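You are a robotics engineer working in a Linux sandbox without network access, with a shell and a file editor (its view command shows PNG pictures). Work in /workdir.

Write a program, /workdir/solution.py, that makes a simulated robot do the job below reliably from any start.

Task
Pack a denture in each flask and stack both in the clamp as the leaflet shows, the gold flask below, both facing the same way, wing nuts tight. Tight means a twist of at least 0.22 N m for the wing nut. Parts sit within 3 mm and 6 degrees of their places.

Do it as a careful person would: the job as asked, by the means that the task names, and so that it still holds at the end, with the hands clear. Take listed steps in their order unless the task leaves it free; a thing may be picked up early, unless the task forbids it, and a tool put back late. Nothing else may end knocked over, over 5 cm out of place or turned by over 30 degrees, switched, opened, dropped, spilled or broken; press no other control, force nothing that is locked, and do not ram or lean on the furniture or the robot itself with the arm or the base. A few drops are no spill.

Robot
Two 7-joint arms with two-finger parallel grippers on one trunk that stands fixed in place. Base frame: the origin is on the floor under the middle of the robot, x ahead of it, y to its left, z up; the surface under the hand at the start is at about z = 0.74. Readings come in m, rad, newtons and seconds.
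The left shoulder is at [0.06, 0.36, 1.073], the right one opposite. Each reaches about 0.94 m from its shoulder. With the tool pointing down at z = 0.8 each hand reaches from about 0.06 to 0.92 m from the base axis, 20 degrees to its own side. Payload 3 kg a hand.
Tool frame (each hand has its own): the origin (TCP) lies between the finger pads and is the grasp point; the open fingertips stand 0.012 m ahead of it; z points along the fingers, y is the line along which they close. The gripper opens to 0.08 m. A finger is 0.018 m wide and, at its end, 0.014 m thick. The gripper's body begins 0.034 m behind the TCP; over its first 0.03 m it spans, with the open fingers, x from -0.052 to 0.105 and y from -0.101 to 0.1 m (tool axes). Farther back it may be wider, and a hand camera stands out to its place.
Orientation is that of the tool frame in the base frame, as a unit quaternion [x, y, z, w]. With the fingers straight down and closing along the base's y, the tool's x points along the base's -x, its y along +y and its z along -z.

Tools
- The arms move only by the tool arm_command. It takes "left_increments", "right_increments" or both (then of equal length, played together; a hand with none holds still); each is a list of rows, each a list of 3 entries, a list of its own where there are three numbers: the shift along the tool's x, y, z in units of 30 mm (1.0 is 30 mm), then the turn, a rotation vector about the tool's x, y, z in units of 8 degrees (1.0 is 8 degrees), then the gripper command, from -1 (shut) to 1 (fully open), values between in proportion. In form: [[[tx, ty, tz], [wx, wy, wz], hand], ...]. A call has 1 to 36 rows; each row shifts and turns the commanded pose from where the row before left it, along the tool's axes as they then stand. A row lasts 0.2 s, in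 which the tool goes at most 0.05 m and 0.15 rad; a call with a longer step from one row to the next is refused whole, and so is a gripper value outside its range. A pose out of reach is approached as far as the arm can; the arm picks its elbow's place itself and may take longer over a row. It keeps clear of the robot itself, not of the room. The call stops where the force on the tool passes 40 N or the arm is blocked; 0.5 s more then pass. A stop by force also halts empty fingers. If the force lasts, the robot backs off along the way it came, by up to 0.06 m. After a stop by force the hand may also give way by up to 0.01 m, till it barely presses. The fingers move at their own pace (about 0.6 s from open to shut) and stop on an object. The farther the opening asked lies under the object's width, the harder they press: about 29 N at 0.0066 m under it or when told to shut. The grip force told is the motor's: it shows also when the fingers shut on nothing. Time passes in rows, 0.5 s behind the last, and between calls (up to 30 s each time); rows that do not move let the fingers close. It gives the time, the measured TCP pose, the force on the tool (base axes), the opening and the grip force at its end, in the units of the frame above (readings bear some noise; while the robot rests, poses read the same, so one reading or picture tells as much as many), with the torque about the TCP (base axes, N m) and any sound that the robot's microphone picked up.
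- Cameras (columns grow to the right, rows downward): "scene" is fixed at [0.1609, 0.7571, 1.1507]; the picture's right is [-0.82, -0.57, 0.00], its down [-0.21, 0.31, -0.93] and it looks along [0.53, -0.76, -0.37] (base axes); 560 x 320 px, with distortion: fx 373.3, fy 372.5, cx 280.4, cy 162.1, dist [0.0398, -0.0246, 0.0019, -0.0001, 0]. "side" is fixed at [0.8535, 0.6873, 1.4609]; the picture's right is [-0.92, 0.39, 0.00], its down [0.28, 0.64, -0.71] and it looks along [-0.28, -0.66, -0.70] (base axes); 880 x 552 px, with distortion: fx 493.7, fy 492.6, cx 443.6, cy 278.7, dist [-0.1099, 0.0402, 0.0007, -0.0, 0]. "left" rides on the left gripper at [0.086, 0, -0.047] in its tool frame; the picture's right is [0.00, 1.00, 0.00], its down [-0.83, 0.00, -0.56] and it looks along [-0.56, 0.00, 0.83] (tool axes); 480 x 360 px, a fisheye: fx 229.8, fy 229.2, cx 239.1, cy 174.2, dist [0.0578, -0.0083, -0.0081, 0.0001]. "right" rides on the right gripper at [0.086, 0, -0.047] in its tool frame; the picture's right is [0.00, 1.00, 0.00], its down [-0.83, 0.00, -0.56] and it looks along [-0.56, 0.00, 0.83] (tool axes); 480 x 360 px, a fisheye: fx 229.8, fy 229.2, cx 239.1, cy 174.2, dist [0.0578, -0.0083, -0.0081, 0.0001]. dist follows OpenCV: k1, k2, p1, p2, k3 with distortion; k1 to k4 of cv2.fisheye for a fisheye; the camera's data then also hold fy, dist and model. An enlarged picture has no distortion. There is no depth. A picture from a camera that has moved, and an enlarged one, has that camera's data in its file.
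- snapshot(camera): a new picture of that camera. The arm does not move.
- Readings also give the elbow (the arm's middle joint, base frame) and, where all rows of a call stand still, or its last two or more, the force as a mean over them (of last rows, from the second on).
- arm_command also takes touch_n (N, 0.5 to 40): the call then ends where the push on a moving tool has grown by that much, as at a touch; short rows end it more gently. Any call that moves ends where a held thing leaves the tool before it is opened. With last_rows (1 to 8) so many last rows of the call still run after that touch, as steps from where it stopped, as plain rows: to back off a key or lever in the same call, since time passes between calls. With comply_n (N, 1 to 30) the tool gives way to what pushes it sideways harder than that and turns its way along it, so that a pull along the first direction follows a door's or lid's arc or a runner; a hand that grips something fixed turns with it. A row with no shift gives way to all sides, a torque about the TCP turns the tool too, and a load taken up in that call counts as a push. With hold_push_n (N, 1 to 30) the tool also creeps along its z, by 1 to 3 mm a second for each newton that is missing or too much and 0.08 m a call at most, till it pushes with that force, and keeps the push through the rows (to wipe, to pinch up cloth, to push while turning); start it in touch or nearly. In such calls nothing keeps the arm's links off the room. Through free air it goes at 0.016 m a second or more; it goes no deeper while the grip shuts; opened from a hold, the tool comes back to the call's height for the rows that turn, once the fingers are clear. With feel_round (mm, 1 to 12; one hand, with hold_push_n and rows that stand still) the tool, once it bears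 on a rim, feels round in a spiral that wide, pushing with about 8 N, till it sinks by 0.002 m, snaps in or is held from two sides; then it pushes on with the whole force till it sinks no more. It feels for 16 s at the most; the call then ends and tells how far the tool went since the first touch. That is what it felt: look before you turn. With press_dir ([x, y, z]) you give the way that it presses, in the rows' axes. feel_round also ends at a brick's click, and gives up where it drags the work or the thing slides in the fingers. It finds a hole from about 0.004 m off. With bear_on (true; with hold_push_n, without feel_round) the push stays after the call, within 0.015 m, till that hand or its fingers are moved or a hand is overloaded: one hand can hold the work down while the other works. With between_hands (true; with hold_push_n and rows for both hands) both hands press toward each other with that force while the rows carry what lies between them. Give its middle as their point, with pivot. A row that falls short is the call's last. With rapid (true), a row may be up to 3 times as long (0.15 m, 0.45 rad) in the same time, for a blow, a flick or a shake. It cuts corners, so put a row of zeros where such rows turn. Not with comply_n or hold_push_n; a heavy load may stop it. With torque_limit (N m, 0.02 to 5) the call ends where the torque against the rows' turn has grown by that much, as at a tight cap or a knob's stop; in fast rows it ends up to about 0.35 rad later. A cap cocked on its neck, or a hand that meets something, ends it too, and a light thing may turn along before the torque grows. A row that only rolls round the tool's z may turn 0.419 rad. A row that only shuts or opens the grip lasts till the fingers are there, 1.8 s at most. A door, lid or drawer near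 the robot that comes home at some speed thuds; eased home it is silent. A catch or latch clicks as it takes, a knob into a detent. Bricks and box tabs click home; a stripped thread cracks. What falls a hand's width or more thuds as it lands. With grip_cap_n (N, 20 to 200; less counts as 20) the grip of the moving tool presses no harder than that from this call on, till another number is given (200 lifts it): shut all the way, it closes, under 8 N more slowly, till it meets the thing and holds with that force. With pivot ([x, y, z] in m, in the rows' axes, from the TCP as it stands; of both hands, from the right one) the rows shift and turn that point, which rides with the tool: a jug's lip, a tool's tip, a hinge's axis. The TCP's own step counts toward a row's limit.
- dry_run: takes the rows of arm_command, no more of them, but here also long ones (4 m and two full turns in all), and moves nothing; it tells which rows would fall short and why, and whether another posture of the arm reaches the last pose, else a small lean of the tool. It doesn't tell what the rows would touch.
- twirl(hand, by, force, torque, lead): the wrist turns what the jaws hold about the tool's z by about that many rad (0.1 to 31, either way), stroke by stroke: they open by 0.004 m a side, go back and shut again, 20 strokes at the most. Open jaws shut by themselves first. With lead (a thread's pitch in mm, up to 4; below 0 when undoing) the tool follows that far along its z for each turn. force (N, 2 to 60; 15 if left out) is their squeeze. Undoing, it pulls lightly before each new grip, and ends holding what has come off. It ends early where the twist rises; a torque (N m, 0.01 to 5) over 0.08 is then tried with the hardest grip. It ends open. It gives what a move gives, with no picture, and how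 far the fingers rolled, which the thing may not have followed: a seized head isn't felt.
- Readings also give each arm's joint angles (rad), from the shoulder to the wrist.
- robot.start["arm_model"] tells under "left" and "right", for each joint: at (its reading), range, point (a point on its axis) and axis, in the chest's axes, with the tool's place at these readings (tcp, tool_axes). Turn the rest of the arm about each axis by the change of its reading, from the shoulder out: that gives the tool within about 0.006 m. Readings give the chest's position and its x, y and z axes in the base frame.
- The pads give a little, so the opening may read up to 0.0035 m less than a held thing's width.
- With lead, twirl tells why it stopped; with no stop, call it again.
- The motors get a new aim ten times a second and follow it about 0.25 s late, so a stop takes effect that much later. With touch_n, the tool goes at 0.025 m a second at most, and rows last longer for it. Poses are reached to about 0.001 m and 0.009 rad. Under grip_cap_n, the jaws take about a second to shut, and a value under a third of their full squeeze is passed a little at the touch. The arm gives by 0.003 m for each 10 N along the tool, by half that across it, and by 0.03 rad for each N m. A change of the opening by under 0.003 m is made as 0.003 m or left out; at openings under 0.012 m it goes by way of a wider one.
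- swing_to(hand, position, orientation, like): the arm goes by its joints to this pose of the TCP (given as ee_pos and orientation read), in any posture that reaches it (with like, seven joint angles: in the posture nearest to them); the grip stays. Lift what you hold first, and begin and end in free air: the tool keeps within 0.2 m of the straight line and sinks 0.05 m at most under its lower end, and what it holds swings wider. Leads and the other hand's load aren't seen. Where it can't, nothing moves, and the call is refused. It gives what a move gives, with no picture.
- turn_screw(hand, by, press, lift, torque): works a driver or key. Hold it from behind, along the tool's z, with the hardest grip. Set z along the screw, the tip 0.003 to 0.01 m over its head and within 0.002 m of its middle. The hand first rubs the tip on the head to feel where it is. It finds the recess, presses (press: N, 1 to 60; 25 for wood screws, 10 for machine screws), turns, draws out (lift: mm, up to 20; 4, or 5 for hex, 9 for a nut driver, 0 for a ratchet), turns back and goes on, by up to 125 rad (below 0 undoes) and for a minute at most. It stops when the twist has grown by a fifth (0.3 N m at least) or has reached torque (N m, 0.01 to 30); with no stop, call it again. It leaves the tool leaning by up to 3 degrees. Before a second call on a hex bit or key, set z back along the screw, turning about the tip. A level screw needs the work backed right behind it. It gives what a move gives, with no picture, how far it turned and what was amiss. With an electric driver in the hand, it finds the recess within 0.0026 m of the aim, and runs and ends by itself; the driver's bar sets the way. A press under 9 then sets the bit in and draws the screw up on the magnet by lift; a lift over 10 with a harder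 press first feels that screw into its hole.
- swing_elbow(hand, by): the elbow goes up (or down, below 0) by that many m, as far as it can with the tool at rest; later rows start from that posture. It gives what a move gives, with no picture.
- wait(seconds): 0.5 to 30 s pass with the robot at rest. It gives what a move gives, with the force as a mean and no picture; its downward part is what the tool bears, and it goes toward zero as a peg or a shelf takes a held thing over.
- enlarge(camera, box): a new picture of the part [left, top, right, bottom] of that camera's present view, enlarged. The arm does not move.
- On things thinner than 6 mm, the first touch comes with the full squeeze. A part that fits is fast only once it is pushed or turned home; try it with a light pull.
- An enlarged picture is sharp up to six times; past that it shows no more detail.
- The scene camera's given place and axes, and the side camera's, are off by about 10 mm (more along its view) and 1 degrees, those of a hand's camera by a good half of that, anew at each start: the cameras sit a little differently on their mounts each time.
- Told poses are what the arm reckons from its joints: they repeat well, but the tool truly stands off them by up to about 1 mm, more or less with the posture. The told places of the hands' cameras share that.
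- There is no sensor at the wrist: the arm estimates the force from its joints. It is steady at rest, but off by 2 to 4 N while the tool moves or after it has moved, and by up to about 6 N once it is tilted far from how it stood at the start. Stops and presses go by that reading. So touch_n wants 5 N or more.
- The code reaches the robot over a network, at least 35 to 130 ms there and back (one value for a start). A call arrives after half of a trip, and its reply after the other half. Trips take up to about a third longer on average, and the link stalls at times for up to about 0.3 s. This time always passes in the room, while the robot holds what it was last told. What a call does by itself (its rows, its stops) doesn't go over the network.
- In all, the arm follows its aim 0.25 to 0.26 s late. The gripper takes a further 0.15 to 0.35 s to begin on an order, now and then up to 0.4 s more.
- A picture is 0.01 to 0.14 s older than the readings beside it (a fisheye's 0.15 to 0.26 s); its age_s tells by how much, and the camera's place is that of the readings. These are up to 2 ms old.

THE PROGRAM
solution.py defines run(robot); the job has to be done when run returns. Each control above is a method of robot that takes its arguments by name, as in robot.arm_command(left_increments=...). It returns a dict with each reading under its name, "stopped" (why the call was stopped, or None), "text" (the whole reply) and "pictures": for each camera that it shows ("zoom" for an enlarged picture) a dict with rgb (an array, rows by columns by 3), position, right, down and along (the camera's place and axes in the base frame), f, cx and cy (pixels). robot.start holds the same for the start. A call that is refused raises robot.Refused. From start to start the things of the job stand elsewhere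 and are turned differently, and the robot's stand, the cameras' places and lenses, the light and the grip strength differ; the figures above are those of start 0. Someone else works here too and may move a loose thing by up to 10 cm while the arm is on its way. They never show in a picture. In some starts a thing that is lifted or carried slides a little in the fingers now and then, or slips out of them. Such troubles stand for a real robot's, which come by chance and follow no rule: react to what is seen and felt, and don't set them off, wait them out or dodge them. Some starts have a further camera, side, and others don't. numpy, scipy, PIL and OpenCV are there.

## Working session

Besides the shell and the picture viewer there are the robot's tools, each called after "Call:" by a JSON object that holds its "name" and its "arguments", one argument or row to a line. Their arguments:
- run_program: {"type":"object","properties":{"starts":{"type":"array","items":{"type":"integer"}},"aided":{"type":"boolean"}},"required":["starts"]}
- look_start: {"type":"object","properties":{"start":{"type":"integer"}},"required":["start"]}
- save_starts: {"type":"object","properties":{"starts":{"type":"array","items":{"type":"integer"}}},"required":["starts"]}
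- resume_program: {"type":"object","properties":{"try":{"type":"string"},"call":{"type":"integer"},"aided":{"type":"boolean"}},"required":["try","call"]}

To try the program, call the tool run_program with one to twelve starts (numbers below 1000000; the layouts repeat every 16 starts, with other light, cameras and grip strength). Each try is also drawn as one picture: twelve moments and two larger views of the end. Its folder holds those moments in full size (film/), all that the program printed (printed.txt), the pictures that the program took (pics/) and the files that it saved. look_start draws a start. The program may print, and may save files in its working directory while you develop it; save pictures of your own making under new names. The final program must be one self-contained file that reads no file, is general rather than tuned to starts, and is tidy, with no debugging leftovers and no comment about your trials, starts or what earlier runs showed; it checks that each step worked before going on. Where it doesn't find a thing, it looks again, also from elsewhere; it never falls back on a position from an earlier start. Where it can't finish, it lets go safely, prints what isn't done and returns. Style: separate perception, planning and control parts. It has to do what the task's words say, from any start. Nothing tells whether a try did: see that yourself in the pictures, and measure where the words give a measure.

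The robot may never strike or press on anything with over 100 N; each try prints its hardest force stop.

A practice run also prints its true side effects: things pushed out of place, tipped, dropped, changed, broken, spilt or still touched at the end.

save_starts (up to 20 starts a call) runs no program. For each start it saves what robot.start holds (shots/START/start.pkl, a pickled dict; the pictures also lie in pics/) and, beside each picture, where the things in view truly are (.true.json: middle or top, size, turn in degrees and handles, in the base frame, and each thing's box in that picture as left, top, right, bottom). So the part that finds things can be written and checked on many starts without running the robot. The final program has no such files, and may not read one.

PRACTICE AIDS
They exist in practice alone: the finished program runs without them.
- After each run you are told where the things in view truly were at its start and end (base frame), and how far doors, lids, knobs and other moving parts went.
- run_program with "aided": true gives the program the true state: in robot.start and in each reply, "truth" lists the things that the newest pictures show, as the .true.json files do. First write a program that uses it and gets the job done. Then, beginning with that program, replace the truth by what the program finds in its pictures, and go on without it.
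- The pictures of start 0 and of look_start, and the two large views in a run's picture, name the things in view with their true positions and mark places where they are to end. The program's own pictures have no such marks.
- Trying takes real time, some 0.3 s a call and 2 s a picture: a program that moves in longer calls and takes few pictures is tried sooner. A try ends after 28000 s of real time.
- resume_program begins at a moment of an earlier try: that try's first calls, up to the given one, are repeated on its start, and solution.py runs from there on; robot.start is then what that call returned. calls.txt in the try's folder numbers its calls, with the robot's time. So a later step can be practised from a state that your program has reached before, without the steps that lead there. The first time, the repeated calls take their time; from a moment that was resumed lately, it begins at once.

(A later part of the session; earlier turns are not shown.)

```bash
cd /workdir; cat src/50_job.py
```

```text
class Worker:
    """Finds, takes and sets down parts with both arms."""

    LEEWAY = 42 * MM                # how far the peg board may end from its place

    def __init__(self, robot):
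        self.robot = robot
        self.arms = {side: Arm(robot, side) for side in SIDES}
        self.scene = Scene()
        self.surveys = 0
        self.handled = None         # the thing that was reached for last
        self.hauled = np.zeros(3)   # how far the peg board has been slid

    def call_arm(self, side):
        """An arm with the bench to itself."""
        for other in self.arms.values():
            if other.side != side:
                other.park()
        return self.arms[side]

    def survey(self):
        offset = 0.015 * (self.surveys % 3)
        self.surveys += 1
        self.scene.read_survey([triple for side in SIDES for triple in self.call_arm(side).survey(offset)])

    def unblocked(self, pictures, thing, absent=None):
        return [picture.variant(self.scene.blockers(thing, absent)) for picture in pictures]

    def check_load(self, arm):
        arm.check_load(self.scene.blockers(arm.load.thing))

    def track(self, thing, pictures, span, floor=0.45):
        """Update a thing's pose from pictures. It keeps its height, and a round thing its turn about its own axis."""
        pictures = self.unblocked(pictures, thing)
        level = tilt_of(thing.pose) < 4 * DEG
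        yaws = (0, -6, 6) if span > 8 * MM and thing.kind.period else (0,)
        fit = locate(thing.kind.mesh, pictures, [thing.pose @ turn(z=yaw * DEG) for yaw in yaws],
                     (span, span, 2 * MM * (len(pictures) > 1)), FLAT_DOUBT if level else FREE_DOUBT, 2, (0, 0, 0))
        fit = plainest([polish(thing.kind.mesh, pictures, pose) for pose in (fit.pose, thing.pose)])
        if fit.score < floor:
            raise Mishap(f"the {thing.kind.name} isn't where it was")
        pose, sight = nearest_twin(thing.kind, fit.pose, thing.pose), thing.middle - pictures[-1].eye
        rise = thing.kind.foot(pose) - thing.kind.foot(thing.pose)
        thing.pose = levelled(pose, thing.pose[2, 3]) if level else nudged(pose, -rise * sight / sight[2])

    def view(self, point, radius):
        """Enlarged pictures of a place from two sides."""
        arm = self.call_arm("left" if point[1] > 0 else "right")
        arm.opening = 0.08
        x, y, _ = np.maximum(point, (0, WALL_Y + 0.22, 0)) - shoulder_of(arm.side)
        pictures = []
        for aside in (-0.05, 0.05):
            arm.travel(shift(*shoulder_of(arm.side)[:2], 1.01) @ turn(z=np.arctan2(y, x))
                       @ shift(np.clip(np.hypot(x, y) + 0.02, 0.34, 0.74), aside) @ DOWN)
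            pictures.append(arm.look(point[None], radius))
        return pictures

    def inspect(self, thing, span=8 * MM):
        """Whether a close look confirms a part near its place; it also settles how the part lies."""
        pictures = self.view(thing.middle, thing.kind.mesh.radius + span + 12 * MM)
        fit = fit_anyhow(thing.kind, self.unblocked(pictures, thing), thing.middle, (span, span, min(span, 20 * MM)))
        found = replace(thing, pose=grounded(thing.kind, fit.pose))
        if self.scene.buries(found):
            return False
        beneath = [shows_through(found, other, self.unblocked(pictures, other, thing))
                   for other in self.scene.things if other is not thing and other.overlap(found) > 0.3]
        least = 0.72 if self.scene.floats(found) else 0.45 if thing.kind.small else 0.5
        floor = max([least] + [score + 0.1 for score in beneath])
        unmistakable = fit.score > 0.65 and not thing.kind.small and not thing.kind.two_coloured
        if fit.score < floor or not unmistakable and colour_share(thing.kind, thing.colour, fit.pose, pictures) < 0.25:
            return False
        thing.pose, thing.score = found.pose, fit.score
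        return True

    def grasp(self, thing, pinch):
        """Shut the fingers on a thing, looking at it on the way down."""
        arm, self.handled, planned = self.call_arm(pinch.side), thing, thing.pose
        arm.opening = pinch.opening
        thing.failures += (pinch.tool,)
        arm.travel(raised(pinch.tool, 0.1), pinch.tool)
        self.track(thing, [arm.look_at(thing, 15 * MM)], 12 * MM)
        arm.creep(nudged(pinch.following(planned, thing.pose).tool, 0.03 * pinch.way_up))
        self.track(thing, [arm.look_at(thing)], 4 * MM)
        arm.close_on(thing, pinch.following(planned, thing.pose), pinch.way_up)
        thing.failures = ()
        return arm

    def pick(self, thing, pinch):
        """Take a thing and lift it clear of its neighbours."""
        arm = self.grasp(thing, pinch)
        arm.move(nudged(arm.tool, 0.02 * pinch.way_up), step=0.005)
        arm.move(raised(arm.tool, 0.04), step=0.015)
        self.check_load(arm)
        return arm

    def turn_over(self, giver):
        """Pass a part that is held by its underside to the other hand, and return that arm."""
        load = giver.load
        plan = plan_handover(giver.side, load.thing.kind, load.grip, load.pose)
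        if plan is None:
            raise Mishap(f"no way to turn the {load.thing.kind.name} over")
        offer, pinch = plan
        taker = self.arms[pinch.side]
        taker.opening = pinch.opening
        giver.travel(offer)
        self.check_load(giver)
        pinch.tool = load.thing.pose @ inverse(pinch.held)
        spare, opening = taker, pinch.opening
        try:
            taker.travel(pinch.tool @ shift(z=-0.12), pinch.tool)
            taker.creep(pinch.tool @ shift(z=-0.03))
            taker.close_on(load.thing, pinch, -pinch.tool[:3, 2])
            spare, opening = giver, release_opening(load.grip)
        finally:
            spare.open_to(opening)
            spare.move(spare.tool @ shift(z=-0.14), step=0.01)
            spare.park()
        self.check_load(taker)
        return taker

    def lower(self, arm, target, force):
        """Lower the load onto its target. Returns how far above it the load came to rest."""
        arm.move(raised(arm.tool, target[2, 3] - arm.load.thing.pose[2, 3] - 2.5 * MM), step=0.0025, touch_n=force)
        return arm.load.thing.pose[2, 3] - target[2, 3]

    def insert(self, arm, seat):
        """Lower the load into its seat, feeling round for the way in where it catches."""
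        for _ in range(3):
            if self.lower(arm, seat, 12) < 2.8 * MM:
                return
            arm.send([np.eye(4)] * 2, hold_push_n=8, feel_round=3)
            arm.move(raised(arm.tool, 2 * MM))
        raise Mishap(f"the {arm.load.thing.kind.name} won't go home")

    def let_go(self, arm):
        arm.open_to(release_opening(arm.load.grip))
        arm.move(raised(arm.tool, 0.03), step=0.01)

    def put_down(self, arm):
        """Stand the load on a bare place of the table, as nearly level as can be."""
        thing, grip, held = arm.load.thing, arm.load.grip, arm.load.pose
        _, place = resting_places(arm.side, thing, grip, held, self.scene.obstacles(thing)).best(arm.side, grip, held)
        if place is None:
            raise Mishap(f"no room for the {thing.kind.name}")
        tool = place @ inverse(held)
        thing.failures += (tool,)
        arm.travel(raised(tool, 0.06), tool)
        self.lower(arm, place, 8)
        self.let_go(arm)
        thing.pose, thing.failures = place, ()

    def haul(self, thing, detour):
        """Slide the bar, or the peg board by a small part, if that makes the part much easier to take. Returns whether it did."""
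        if thing.kind is BAR:
            sledge, moves = thing, np.outer((-0.16, -0.11, -0.07, 0.07, 0.11, 0.16), thing.pose[:3, 0] * (1, 1, 0))
        else:
            sledge = next((part for part in self.scene.loose
                           if thing.kind.small and part.kind is BOARD and distance(part.pose, thing.pose) < 0.11), None)
            moves = np.c_[circle(self.LEEWAY)[::3], np.zeros(8)] - self.hauled
        moves = moves[np.linalg.norm(moves, axis=1) > 0.02]
        plan = sledge and plan_haul(thing, sledge, self.scene, moves, detour.cost - 5 if detour else np.inf)
        if not plan:
            return False
        riders = self.scene.riders(sledge, 0.5)
        arm = self.grasp(sledge, plan[0])
        before = arm.tool
        try:
            arm.move(nudged(before, plan[1]), step=0.003, touch_n=15)
        finally:
            move = (arm.tool - before)[:3, 3] * (1, 1, 0)
            self.hauled += move * (sledge.kind is BOARD)
            for rider in riders:
                rider.pose = nudged(rider.pose, move)
            arm.open_to(plan[0].opening)
        return True

    def sweep(self, thing, detour):
        """Push a thing that can't be taken toward the open with shut fingers. Returns whether it did."""
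        plan = (thing.failures or not detour) and plan_sweep(thing, self.scene.obstacles(thing))
        if not plan:
            return False
        side, start, end = plan
        arm, self.handled = self.call_arm(side), thing
        arm.opening = 0
        arm.travel(raised(start, 0.1), start)
        planned = thing.middle
        thing.failures += (start,)
        arm.creep(raised(start, 0.035))
        self.track(thing, [arm.look_at(thing)], 6 * MM)
        start, end = (nudged(tool, (thing.middle - planned) * (1, 1, 0)) for tool in (start, end))
        arm.creep(raised(start, 0.025), start)
        arm.move(end, step=0.003, touch_n=9 if thing.kind.small else 14)
        thing.pose, thing.failures = nudged(thing.pose, 0.9 * (arm.tool - start)[:3, 3]), ()
        return True

    def loosen(self, thing):
        """Make room round a thing that is hemmed in. Returns the easiest way to take it then."""
        pinch = plan_detour(thing, self.scene.obstacles(thing))
        for remedy in (self.haul, self.sweep, self.sweep):
            if hemmed_in(thing, pinch) and remedy(thing, pinch):
                if not self.inspect(thing, 30 * MM):
                    raise Mishap(f"the {thing.kind.name} isn't where it was pushed")
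                pinch = plan_detour(thing, self.scene.obstacles(thing))
        return pinch

    def set_aside(self, thing):
        """Stand a thing on a bare place, the right way up, to take it again from there."""
        pinch = self.loosen(thing)
        if pinch is None:
            raise Mishap(f"no way to take the {thing.kind.name}")
        arm = self.pick(thing, pinch)
        self.put_down(self.turn_over(arm) if pinch.grip.under else arm)
        if not self.inspect(thing, 20 * MM):
            raise Mishap(f"the {thing.kind.name} isn't where it was put")

    def empty_hands(self):
        for arm in self.arms.values():
            if arm.load:
                if arm.tool[2, 3] < POST_TOP + 0.03:
                    arm.rise_to(arm.tool[2, 3] + 0.03, step=0.005)
                with suppress(Mishap):
                    self.check_load(arm)
                self.put_down(arm)
            elif arm.opening == 0:
                arm.open_to(arm.gap + 8 * MM)


# =============================================================================
# The job
# =============================================================================

class Job(Worker):
    ATTEMPTS = 12

    def __init__(self, robot):
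        super().__init__(robot)
        self.steps = leaflet_steps()
        self.setbacks = 0           # mishaps in the present step
        self.done = False

    def post(self, index):
        return Thing(POST, "silver", self.scene.clamp.pose @ shift((2 * index - 1) * POST_X * MM, 0, POST_HEIGHT * MM))

    def support_of(self, step):
        return self.scene.stack[-step.support] if step.support else self.scene.clamp

    def seat_of(self, step, posts=None):
        seat = raised(self.support_of(step).pose, step.rise * MM)
        if step.posts:
            tips = np.array([post.pose[:3, 3] for post in posts or map(self.post, step.posts)])
            x, y, _ = tips[-1] - tips[0]
            seat = shift(*tips.mean(0)[:2], seat[2, 3]) @ turn(z=np.arctan2(y, x))
        return seat

    def targets(self, thing, seat):
        """The first flask may face either way."""
        return twins(thing.kind if self.scene.stack else CLAMP, seat)

    def find(self, step):
        """A loose part for this step, from among its own flask's parts; unless plain to see, it is looked at closely."""
        scene = self.scene
        if scene.clamp is None:
            raise Mishap("no clamp in sight")
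        colour = next((later.colour for later in self.steps[len(scene.stack):] if later.kind is LID), None)
        mates = [thing for thing in scene.loose if thing.kind in (TOP, LID) and thing.colour == colour]
        nearest = sorted(scene.loose, key=lambda thing: sum(distance(thing.pose, mate.pose) for mate in mates))
        fitting = [thing for thing in nearest + scene.doubtful if thing.kind is step.kind and thing.colour == step.colour]
        due = sum(later.kind is step.kind and later.colour == step.colour for later in self.steps[len(scene.stack):])
        lost = sum(thing in scene.loose for thing in fitting) < due
        in_the_way = [thing for thing in fitting if lost and not thing.score and scene.on_clamp(thing)]
        for thing in sorted(fitting, key=lambda thing: (thing not in in_the_way, len(thing.failures) // 3)):
            if thing in scene.loose and not thing.kind.small and thing.score > 0.75 and self.surveys == 1:
                return thing
            (scene.loose if thing in scene.loose else scene.doubtful).remove(thing)
            glance = thing.score
            found = self.inspect(thing, (30 if not glance else 8 if thing.kind.small else 16) * MM)
            if found and max(glance, thing.score) > 0.62 - 0.015 * self.setbacks and not scene.accounts_for(thing):
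                scene.loose.append(thing)
                return thing
        raise Mishap(f"no {step.kind.name} in sight")

    def fetch(self, step):
        """Take a part so that it can go to its seat. Returns the arm, and the turn of the seat that suits it."""
        thing, seat = self.find(step), self.seat_of(step)
        for rider in self.scene.riders(thing):
            if self.inspect(rider) and rider in self.scene.riders(thing):
                self.set_aside(rider)
        if thing.kind is BAR:
            self.loosen(thing)
        for detours in range(4):
            obstacles = self.scene.obstacles(thing)
            places = Places(self.targets(thing, seat), obstacles)
            pinch = tilt_of(thing.pose) < 8 * DEG and plan_pinch(thing, obstacles, places.cost, thing.kind is NUT)
            detour = pinch and pinch.cost > 12 and not detours and plan_detour(thing, obstacles)
            if pinch and not (detour and (detour.cost + 8 < pinch.cost or hemmed_in(thing, detour))):
                return self.pick(thing, pinch), inverse(seat) @ places.best(pinch.side, pinch.grip, pinch.held)[1]
            self.set_aside(thing)
        raise Mishap(f"no way to bring the {thing.kind.name} to its seat")

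    def choose_release(self, arm, seat):
        """The pose in which to let the load go for its seat, given how it sits in the fingers."""
        thing = arm.load.thing
        poses = [(pose, cost + 3 * np.linalg.norm(turn_between(thing.pose, pose))) for pose, cost in self.targets(thing, seat)]
        _, target = Places(poses, self.scene.obstacles(thing), 0).best(arm.side, arm.load.grip, arm.load.pose)
        if target is None:
            raise Mishap(f"the {thing.kind.name} sits badly in the fingers")
        return target

    def aim_at_stack(self, arm, step, twist):
        """Hold a flask's part just over its seat, and return the pose in which to let it go."""
        support = self.support_of(step)

        def hover(height):
            return raised(self.seat_of(step) @ twist @ inverse(arm.load.pose), height)

        arm.travel(at_least(hover(0), arm.clear_height(hover(0))), hover(0))
        self.check_load(arm)
        self.find_clamp(arm)
        pictures = [arm.look_at(support)]
        twist = inverse(self.seat_of(step)) @ self.choose_release(arm, self.seat_of(step))
        arm.move(at_least(hover(0), max(arm.tool[2, 3], arm.clear_height(hover(0)))))
        arm.creep(hover((step.entry + 55) * MM))
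        self.track(support, pictures + [arm.look_at(support)], 5 * MM, 0.33)
        arm.creep(hover((step.entry + 10) * MM))
        self.check_load(arm)
        arm.creep(hover((step.entry + 5) * MM))
        arm.settle(hover((step.entry + 3) * MM))
        return self.seat_of(step) @ twist

    def find_clamp(self, arm):
        """Follow the clamp if it has shifted, unless the load hides it."""
        clamp = self.scene.clamp
        before = clamp.pose
        pictures = [arm.look(apply(before, CLAMP.mesh.corners * (1, 1, 0.1)), 10 * MM)]
        if len(self.unblocked(pictures, clamp)[0].visible_edges(CLAMP.mesh, before)[0]) > 80:
            self.track(clamp, pictures, 10 * MM, 0.35)
        after, clamp.pose = clamp.pose, before
        if distance(before, after) > 3 * MM or abs(yaw_of(inverse(before) @ after)) > 1.5 * DEG:
            self.scene.move_clamp(after)

    def aim_at_posts(self, arm, step, twist):
        """Hold a part just over the tips of its posts, and return its seat as measured."""
        posts = [self.post(index) for index in step.posts]

        def hover(height, aside=0.0):
            seat = self.seat_of(step, posts) @ twist
            return raised(seat, posts[0].pose[2, 3] + height - seat[2, 3]) @ inverse(arm.load.pose) @ shift(y=aside)

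        tips = np.vstack([post.pose[:3, 3] + grid_moves([7 * MM] * 3, 7 * MM) for post in posts])
        asides = (np.array([36, 52, 68]) + 0.7 * arm.load.grip.width) * MM
        first, second = (hover(0.025, max(way * asides, key=lambda aside: arm.sees(hover(0.025, aside), tips) - 4 * abs(aside)))
                         for way in (-1, 1))
        arm.travel(first, hover(-0.02))
        pictures = [[arm.look_at(post) for post in posts]]
        arm.move(second)
        pictures.append([arm.look_at(post) for post in posts])
        for post, pair in zip(posts, zip(*pictures)):
            self.track(post, pair, 6 * MM, 0.3)
        arm.move(hover(0.01), step=0.025)
        self.check_load(arm)
        arm.settle(hover(0.003))
        return self.seat_of(step, posts) @ twist

    def book_if_seated(self, thing, step):
        """Count a part to the stack if it lies in its seat."""
        seat = nearest_twin(thing.kind if self.scene.stack else CLAMP, self.seat_of(step), thing.pose)
        if distance(thing.pose, seat) > (6 if step.posts else 4) * MM or np.linalg.norm(turn_between(thing.pose, seat)) > \
                (12 if thing.kind.small else 5) * DEG:
            return False
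        thing.pose = levelled(thing.pose, seat[2, 3])
        self.scene.loose.remove(thing)
        self.scene.stack.append(thing)
        return True

    def look_back(self, arm, thing, seat):
        """See how a part lies that was let go on the stack."""
        thing.pose = seat
        pictures = [arm.look_at(thing)]
        arm.move(raised(arm.tool, 0.06))
        pictures = self.unblocked(pictures + [arm.look_at(thing)], thing)
        fits = [locate(thing.kind.mesh, pictures, [seat], [4 * MM] * 3, doubt) for doubt in (FLAT_DOUBT, FREE_DOUBT)]
        fit = plainest([polish(thing.kind.mesh, pictures, pose) for pose in [seat] + [fit.pose for fit in fits]], 0.08)
        if fit.score < 0.4:
            raise Mishap(f"the {thing.kind.name} doesn't show in its seat")
        thing.pose = fit.pose

    def fit_part(self, step):
        arm, twist = self.fetch(step)
        thing = arm.load.thing
        aim = self.aim_at_posts if step.posts else self.aim_at_stack
        target = aim(arm, step, twist)
        self.insert(arm, target)
        self.let_go(arm)
        self.look_back(arm, thing, target if step.posts else nearest_twin(CLAMP, self.seat_of(step), target))
        if not self.book_if_seated(thing, step):
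            raise Mishap(f"the {thing.kind.name} isn't seated")

    def face_nut(self, arm, nut):
        """Bring the open fingers round a nut, and see how high it stands and where its wings point."""
        tool, _ = plan_stroke(arm.side, nut.pose)
        arm.opening = 0.048
        near = distance(arm.tool, tool) < 5 * MM
        if not near:
            arm.travel(raised(tool, 0.028), tool)
        pictures = self.unblocked([arm.look_at(nut, 14 * MM)], nut)
        fit = locate(NUT.mesh, pictures, [nut.pose @ turn(z=yaw * DEG) for yaw in range(-90, 90, 10)],
                     (MM, MM, 4 * MM), [0.2 * MM, 0.2 * MM, 5 * MM, 0.3 * DEG, 0.3 * DEG, 10 * DEG], pivot=(0, 0, 0))
        if fit.score < 0.45:
            raise Mishap("the wing nut isn't on its post")
        nut.pose = shift(*nut.pose[:2, 3], fit.pose[2, 3]) @ turn(z=yaw_of(fit.pose))
        if not near:
            arm.move(raised(plan_stroke(arm.side, nut.pose)[0], 0.028))

    def stroke(self, arm, nut, pace, torque):
        """Turn a nut as far as the wrist goes in one call. Returns whether it resisted with the torque."""
        self.face_nut(arm, nut)
        tool, angle = plan_stroke(arm.side, nut.pose)
        arm.settle(tool, 0.6 * MM)
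        arm.open_to(0)
        before = arm.tool
        count = min(round(angle / pace), 36)
        arm.send([turn(z=pace) @ shift(z=THREAD_LEAD * pace)] * count, torque_limit=torque)
        resisted = "torque" in (arm.reply["stopped"] or "")
        turned = wrap(yaw_of(inverse(before) @ arm.tool) - 2) + 2
        nut.pose = nut.pose @ turn(z=-turned) @ shift(z=-THREAD_LEAD * turned)
        arm.open_to(0.048)
        return resisted

    def tighten(self):
        """Run both nuts down, then tighten them by turns so that the bar stays level."""
        arm = self.call_arm("left" if self.scene.clamp.middle[1] > 0 else "right")
        washers, nuts = self.scene.stack[-4:-2], self.scene.stack[-2:]
        for washer, nut in zip(washers, nuts):
            for _ in range(14):
                if nut.pose[2, 3] < washer.pose[2, 3] + WASHER.height + 2 * MM or self.stroke(arm, nut, 18 * DEG, 0.5):
                    break
        for pace, torque in ((5 * DEG, 0.4), (1.8 * DEG, 0.65)):
            if not any(all([self.stroke(arm, nut, pace, torque) for nut in nuts]) for _ in range(12)):
                raise Mishap("the wing nuts don't get tight")
        if any(nut.pose[2, 3] > washer.pose[2, 3] + WASHER.height + 3 * MM for washer, nut in zip(washers, nuts)):
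            raise Mishap("a wing nut sticks above its washer")

    @property
    def step(self):
        return self.steps[len(self.scene.stack)] if len(self.scene.stack) < len(self.steps) else None

    def retrieve(self, thing):
        """Look for the part last handled where it would have come to rest. Returns whether it is there."""
        on_clamp = self.scene.on_clamp(thing) and thing.kind is self.step.kind
        for floor in [self.seat_of(self.step)[2, 3]] * on_clamp + [TABLE_Z]:
            thing.pose = raised(thing.pose, floor + thing.kind.mesh.middle[2] + 15 * MM - thing.middle[2])
            if self.inspect(thing, 30 * MM):
                if on_clamp and not self.book_if_seated(thing, self.step):
                    self.set_aside(thing)
                return True
        return False

    def recover(self):
        self.empty_hands()
        if not (self.handled in self.scene.loose and self.retrieve(self.handled)) or self.setbacks > 1:
            self.survey()

    def advance(self):
        """Do the next thing that is due."""
        for side, arm in self.arms.items():
            if arm.mount is NOMINAL_MOUNT:
                self.call_arm(side).calibrate()
        if not self.surveys:
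            self.survey()
        if self.step:
            self.fit_part(self.step)
        else:
            self.tighten()
            self.done = True

    def work(self):
        """Go through the leaflet; after a mishap, empty the hands, look again and retry."""
        while not self.done and self.setbacks < self.ATTEMPTS:
            try:
                if self.setbacks and self.surveys:
                    self.recover()
                self.advance()
                self.setbacks = 0
            except (Mishap, self.robot.Refused) as mishap:
                print(f"Trouble: {mishap}.")
                self.setbacks += 1

    def withdraw(self):
        """Set down what is held and take the hands clear; what fails at first is tried again from there."""
        for move in 3 * [self.empty_hands, *(arm.park for arm in self.arms.values())]:
            with suppress(Mishap, self.robot.Refused):
                move()

    def report(self):
        if self.done:
            return "Both flasks are packed and clamped, and the wing nuts are tight."
        missing = [f"fit the {(step.colour + ' ') * step.kind.two_coloured}{step.kind.name}"
                   for step in self.steps[len(self.scene.stack):]]
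        return f"Not done: {', '.join(missing + ['tighten the wing nuts'])}."


def run(robot):
    job = Job(robot)
    try:
        job.work()
    finally:
        job.withdraw()
        print(job.report())
```

```bash
cd /workdir; cat src/40_arm.py; cat src/00_head.py
```

```text
# =============================================================================
# Control
# =============================================================================

class Mishap(Exception):
    """Something turned out other than planned; the job looks again and retries."""


class OutOfReach(Mishap):
    """An arm fell short of its goal."""


@dataclass
class Load:
    """What a hand holds, and its pose in the tool frame."""
    thing: Thing
    grip: Grip
    pose: np.ndarray


class Arm:
    def __init__(self, robot, side):
        self.robot, self.side = robot, side
        self.reply = robot.start
        self.lens = robot.snapshot(camera=side)["pictures"][side]
        self.linkage = Linkage(side, robot.start)
        self.mount = NOMINAL_MOUNT
        self.opening = self.gap
        self.load = None

    def reading(self, name):
        return np.array(self.reply[f"{self.side}_{name}"])

    @property
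    def gap(self):
        return float(self.reading("finger_gap"))

    @property
    def joints(self):
        return self.reading("joint angles")

    @property
    def tool(self):
        return pose_of(Rotation.from_quat(self.reading("orientation")).as_matrix(), self.reading("ee_pos"))

    @property
    def hand(self):
        """The triangles of the palm and the fingers, a little enlarged, in the tool frame."""
        return np.concatenate([PALM.triangles, Mesh(finger_faces(self.gap - 1.5 * MM)).triangles * (1.05, 1.03, 1.1)])

    @property
    def pushing(self):
        return np.linalg.norm(self.reading("force")) > 14

    def send(self, steps, **guards):
        """Play steps given in the tool frame. Returns whether a guard or an obstacle ended them early."""
        jaws = float(np.clip(self.opening / 0.04 - 1, -1, 1))
        rows = [[(step[:3, 3] / 0.03).tolist(), (turn_between(np.eye(4), step) / (8 * DEG)).tolist(), jaws]
                for step in steps]
        for first in range(0, len(rows), 36):
            if self.take_reply(self.robot.arm_command(**{f"{self.side}_increments": rows[first:first + 36]}, **guards)):
                return True
        return False

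    def take_reply(self, reply):
        """Note the readings after a motion. Returns why it was stopped, if it was."""
        self.reply = reply
        if self.load:
            thing = self.load.thing
            thing.pose = self.tool @ self.load.pose
            if self.gap < min(0.3 * self.load.grip.width, 2.5) * MM:
                self.load = None
                raise Mishap(f"the {thing.kind.name} slipped out of the fingers")
            if "left the tool" in (reply["stopped"] or ""):
                self.send([np.eye(4)] * 6)
                raise Mishap(f"the {thing.kind.name} slid in the fingers")
        return reply["stopped"]

    def move(self, *waypoints, step=0.045, **guards):
        """Go through the waypoints. Without guards, being stopped is a mishap."""
        poses = [self.tool]
        for waypoint in waypoints:
            poses += path_between(self.side, poses[-1], waypoint, step)
        stopped = self.send([inverse(here) @ there for here, there in zip(poses, poses[1:])], **guards)
        if stopped and not guards:
            raise Mishap(f"the {self.side} arm was stopped: {self.reply['stopped']}")
        if not stopped and distance(self.tool, poses[-1]) > 10 * MM:
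            raise OutOfReach(f"the {self.side} arm can't reach its goal")
        return stopped

    def creep(self, *waypoints):
        """Go slowly where there is little room, and stop at a touch."""
        if self.move(*waypoints, step=0.01, touch_n=14) or self.pushing:
            raise Mishap(f"something is in the way of the {self.side} hand")

    def settle(self, goal, tolerance=0.4 * MM):
        """Go to a pose in free air, correcting what the joints' friction leaves over."""
        for _ in range(4):
            self.move(goal, step=0.025)
            if self.pushing:
                raise Mishap(f"something is in the way of the {self.side} hand")
            if np.linalg.norm((self.tool - goal)[:2, 3]) < tolerance and distance(self.tool, goal) < 1.5 * MM:
                return
        if distance(self.tool, goal) > 3 * MM:
            raise OutOfReach(f"the {self.side} arm can't reach its goal")

    @property
    def outline(self):
        """The corners of the hand and its load, in the tool frame."""
        return np.vstack([HAND_CORNERS, apply(self.load.pose, self.load.thing.kind.mesh.corners)]) if self.load else HAND_CORNERS

    def clear_height(self, tool):
        """The height at which a tool of this attitude, and its load, pass over the posts."""
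        return max(POST_TOP + 0.025 - (self.outline @ tool[2, :3]).min(), POST_TOP + 0.055)

    def wall_shortfall(self, tools):
        """By how much these poses of the tool come too near the wall to be passed at speed."""
        return max(0, *(0.03 - Posture(self.side, tool).wall_room(tool, self.outline) for tool in tools))

    def rise_to(self, height, step=0.045):
        """Go straight up; at the end of a joint or of the reach, go on by the joints and let the hand turn."""
        goal = at_least(self.tool, height)
        if distance(self.tool, goal) < 4 * MM:
            return
        try:
            self.move(goal, step=step)
        except OutOfReach:
            joints = self.linkage.joints_near(goal, self.joints, 0.04)
            self.swing(self.linkage.tool_at(joints), joints)

    def swing(self, goal, joints):
        """Go by the joints to a pose, or as near to it as they come; by rows along that way if that is refused."""
        for pose in (goal, self.linkage.tool_at(joints)):
            with suppress(self.robot.Refused):
                if self.take_reply(self.robot.swing_to(hand=self.side, position=pose[:3, 3].tolist(), like=joints.tolist(),
                                                       orientation=Rotation.from_matrix(pose[:3, :3]).as_quat().tolist())):
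                    raise Mishap(f"the {self.side} arm was stopped: {self.reply['stopped']}")
                return
        self.move(*(at_least(pose, self.clear_height(pose)) for pose in self.linkage.way(self.joints, joints)), goal)

    def travel(self, goal, bound_for=None):
        """Go up, over everything, and down to the goal, in a posture that suits the pose that is to follow.

        Near the wall the arm swings farther in, and creeps the rest of the way.
        """
        bound_for = goal if bound_for is None else bound_for
        height = max(self.clear_height(self.tool), self.clear_height(goal))
        self.rise_to(height)
        joints = self.linkage.joints_for(at_least(goal, height), bound_for)
        way = self.linkage.way(self.joints, joints)
        inward = self.wall_shortfall([self.tool, *way, goal])
        if not inward and np.linalg.norm((self.tool - goal)[:2, 3]) < 0.11 and abs(joints - self.joints).max() < 0.5:
            self.move(at_least(goal, height), goal, step=0.025)
            return
        sag = max(0, *(self.clear_height(pose) - pose[2, 3] for pose in way))
        self.rise_to(self.tool[2, 3] + sag)
        above = raised(at_least(goal, height), sag)
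        start, end = (nudged(pose, (0, inward * (pose[1, 3] < WALL_Y + 0.4), 0)) for pose in (self.tool, above))
        if inward:
            self.move(start, step=0.02)
        self.swing(end, self.linkage.joints_for(end, bound_for))
        if inward:
            self.creep(above)
        if distance(self.tool, goal) > 4 * MM or not self.load and abs(self.gap - self.opening) > 2 * MM:
            self.move(goal, step=0.02)

    def park(self):
        goal = shift(*PARKED * (1, OUTWARD[self.side], 1)) @ DOWN
        if distance(self.tool, goal) > 0.04:
            self.travel(goal)

    def open_to(self, opening):
        self.opening, self.load = opening, None
        self.send([np.eye(4)])

    def close_on(self, thing, pinch, way):
        """Come the last bit from the given direction and shut the fingers on a thing."""
        self.settle(nudged(pinch.tool, 0.022 * way), 0.8 * MM)
        self.move(*(nudged(pinch.tool, rest * MM * way) for rest in (3, 1, 0)), step=0.004, touch_n=9)
        if distance(self.tool, pinch.tool) > 2.5 * MM:
            raise Mishap(f"something is in the way of the {thing.kind.name}")
        self.open_to(0)
        if not -4.5 < self.gap / MM - pinch.grip.width < 5:
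            raise Mishap(f"the fingers missed the {thing.kind.name}")
        self.load = Load(thing, pinch.grip, inverse(self.tool) @ pinch.tool @ pinch.held)

    def enlarge(self, middle, half):
        """A picture of a square part of the hand camera's view."""
        height, width = self.lens["rgb"].shape[:2]
        middle = np.clip(middle, half, (width - half, height - half))
        shot = self.robot.enlarge(camera=self.side, box=[*(middle - half).tolist(), *(middle + half).tolist()])
        shot = shot["pictures"]["zoom"]
        axes = Rotation.from_matrix(np.stack([shot["right"], shot["down"], shot["along"]], 1)).as_matrix()
        tool = pose_of(axes @ NOMINAL_MOUNT[:3, :3].T, self.reading("ee_pos"))
        return Picture(shot["rgb"], shot["f"], (shot["cx"], shot["cy"]), tool @ self.mount, apply(tool, self.hand))

    def sees(self, tool, points):
        """The share of the points that neither the hand nor its load would hide, with the tool in this pose."""
        triangles = np.concatenate([self.hand, apply(self.load.pose, self.load.thing.kind.mesh.triangles)])
        return 1 - hidden(apply(inverse(tool @ self.mount), points), apply(inverse(self.mount), triangles)).mean()

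    def look(self, points, margin):
        """A picture that frames the points with a margin round them."""
        points = (points[:, None] + grid_moves([margin] * 3, margin) * 0.8).reshape(-1, 3)
        local = apply(inverse(self.tool @ self.mount), points)
        angles = np.minimum(np.arctan2(np.hypot(local[:, 0], local[:, 1]), local[:, 2]), 1.2)
        angles *= np.polyval([*self.lens["dist"][::-1], 1], angles ** 2)
        pixels = unit(local[:, :2]) * angles[:, None] * self.lens["f"] + (self.lens["cx"], self.lens["cy"])
        low, high = np.clip([pixels.min(0), pixels.max(0)], (35, 10), (445, 325))
        half = np.clip((high - low).max() / 2, 40, 130)
        return self.enlarge(np.minimum((low + high) / 2, (445 - half, 325 - half)), half)

    def look_at(self, thing, margin=8 * MM):
        return self.look(apply(thing.pose, thing.kind.mesh.corners), margin)

    def calibrate(self):
        """Find where the hand's camera really sits by looking at the fingers."""
        for lean in (50, 35, 20):
            self.move(shift(0.36, 0.22 * OUTWARD[self.side], 1.06) @ turn(y=lean * DEG) @ DOWN)
            shots = []
            for opening in (0.02, 0.08):
                self.open_to(opening)
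                self.open_to(opening)
                for finger in (-1, 1):
                    picture = self.enlarge((self.lens["cx"] + finger * 2350 * (opening / 2 + 0.01), 280), 65)
                    shots.append((Picture(picture.rgb, picture.focal, picture.centre, NOMINAL_MOUNT), self.gap))
            fit = calibrate_mount(shots)
            if fit.score > 0.7:
                self.mount = fit.pose
                return
        raise Mishap(f"the {self.side} camera doesn't show the fingers")

    def survey(self, offset):
        """Triples of pictures that cover this arm's half of the bench."""
        self.opening = 0.08
        triples = []
        for x, y, lean, row in ((0.42, 0.115, 18, 110), (0.58, 0.115, 14, 110), (0.69, 0.115, 0, 125),
                                (0.72, 0.34, 2, 120), (0.58, 0.34, 14, 110), (0.42, 0.34, 18, 110)):
            wider = 8 * (y > 0.3)       # so that tall things at the bench's edge show
            triples.append([])
            for back, aside in ((0, 0), (0, 0.04), (0.04, 0)):
                eye = shift(x - back - offset, (y + aside - offset) * OUTWARD[self.side], 1.09)
                self.travel(eye @ turn(y=lean * DEG) @ DOWN @ shift(*-NOMINAL_MOUNT[:3, 3]))
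                triples[-1].append(self.enlarge((240 + 2 * wider * OUTWARD[self.side], row), 100 + wider))
        return triples

    def check_load(self, blockers):
        """Measure how the load sits in the fingers."""
        kind, believed = self.load.thing.kind, self.load.pose
        pinch = apply(believed, np.array(self.load.grip.at) * MM)

        def look(margin):
            picture = self.look_at(self.load.thing, margin)
            return picture.variant(blockers, picture.pose @ inverse(self.mount))

        def search(picture, sags, span, play):
            guesses = [shift(*pinch) @ turn(x * DEG, y * DEG) @ shift(*-pinch) @ believed for x, y in sags]
            return locate(kind.mesh, [picture], guesses, (span, 2 * MM, span),
                          [span / 8, 0.3 * MM, span / 5, play, play, 2 * DEG], 4, np.array(self.load.grip.at) * MM)

        close = look(7 * MM)
        fits = [search(close, [(0, 0)], 3 * MM, play) for play in (0.02 * DEG, 3 * DEG)]
        if plainest(fits).score < 0.55:
            wide = look(18 * MM)
            fits += [search(wide, [(0, 0)], 12 * MM, 0.5 * DEG),
                     search(wide, itertools.product(range(-21, 22, 7), range(-42, 43, 7)), 12 * MM, 4 * DEG)]
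        fit = plainest(fits)
        if fit.score < (0.36 if fit is fits[0] else 0.46):
            raise Mishap(f"the {kind.name} can't be made out in the fingers")
        self.load.pose = nearest_twin(kind, fit.pose, believed)
        self.load.thing.pose = self.tool @ self.load.pose


"""Pack two denture flasks, stack them in the clamp and tighten the wing nuts.

Sections: geometry, shapes, perception, planning, control, and the job itself.
Poses are 4 x 4 matrices in metres; shapes are drawn in millimetres.
"""

import itertools
from collections import Counter, deque
from contextlib import suppress
from dataclasses import dataclass, replace
from functools import cache, cached_property

import cv2
import numpy as np
from scipy.ndimage import map_coordinates
from scipy.optimize import least_squares
from scipy.spatial import cKDTree
from scipy.spatial.transform import Rotation

MM = 0.001
DEG = np.pi / 180
TABLE_Z = 0.74
SIDES = ("left", "right")


# =============================================================================
# Geometry
# =============================================================================

def shift(x=0.0, y=0.0, z=0.0):
    pose = np.eye(4)
    pose[:3, 3] = x, y, z
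    return pose


def turn(x=0.0, y=0.0, z=0.0):
    """The pose that turns by the rotation vector (x, y, z)."""
    pose = np.eye(4)
    pose[:3, :3] = cv2.Rodrigues(np.array([x, y, z], float))[0]
    return pose


def pose_of(rotation, position):
    pose = shift(*position)
    pose[:3, :3] = rotation
    return pose


def inverse(pose):
    return pose_of(pose[:3, :3].T, -pose[:3, :3].T @ pose[:3, 3])


def apply(pose, points):
    return np.asarray(points) @ pose[:3, :3].T + pose[:3, 3]


def unit(vectors):
    return vectors / (np.linalg.norm(vectors, axis=-1, keepdims=True) + 1e-15)


def wrap(angle, period=2 * np.pi):
    return (angle + period / 2) % period - period / 2


def yaw_of(pose):
    return np.arctan2(pose[1, 0] - pose[0, 1], pose[0, 0] + pose[1, 1])


def tilt_of(pose):
    return np.arccos(np.clip(pose[2, 2], -1, 1))


def turn_between(first, second):
    """The rotation vector, in outer axes, that takes one pose to another."""
    return Rotation.from_matrix(second[:3, :3] @ first[:3, :3].T).as_rotvec()


def distance(first, second):
    return np.linalg.norm(first[:3, 3] - second[:3, 3])


def nudged(pose, move=(0, 0, 0), spin=(0, 0, 0)):
    """A pose moved, and turned about its own origin, both in outer axes."""
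    return pose_of(turn(*spin)[:3, :3] @ pose[:3, :3], pose[:3, 3] + move)


def raised(pose, height):
    return nudged(pose, (0, 0, height))


def at_least(pose, z):
    return raised(pose, max(z - pose[2, 3], 0))


def levelled(pose, z):
    return shift(*pose[:2, 3], z) @ turn(z=yaw_of(pose))
```

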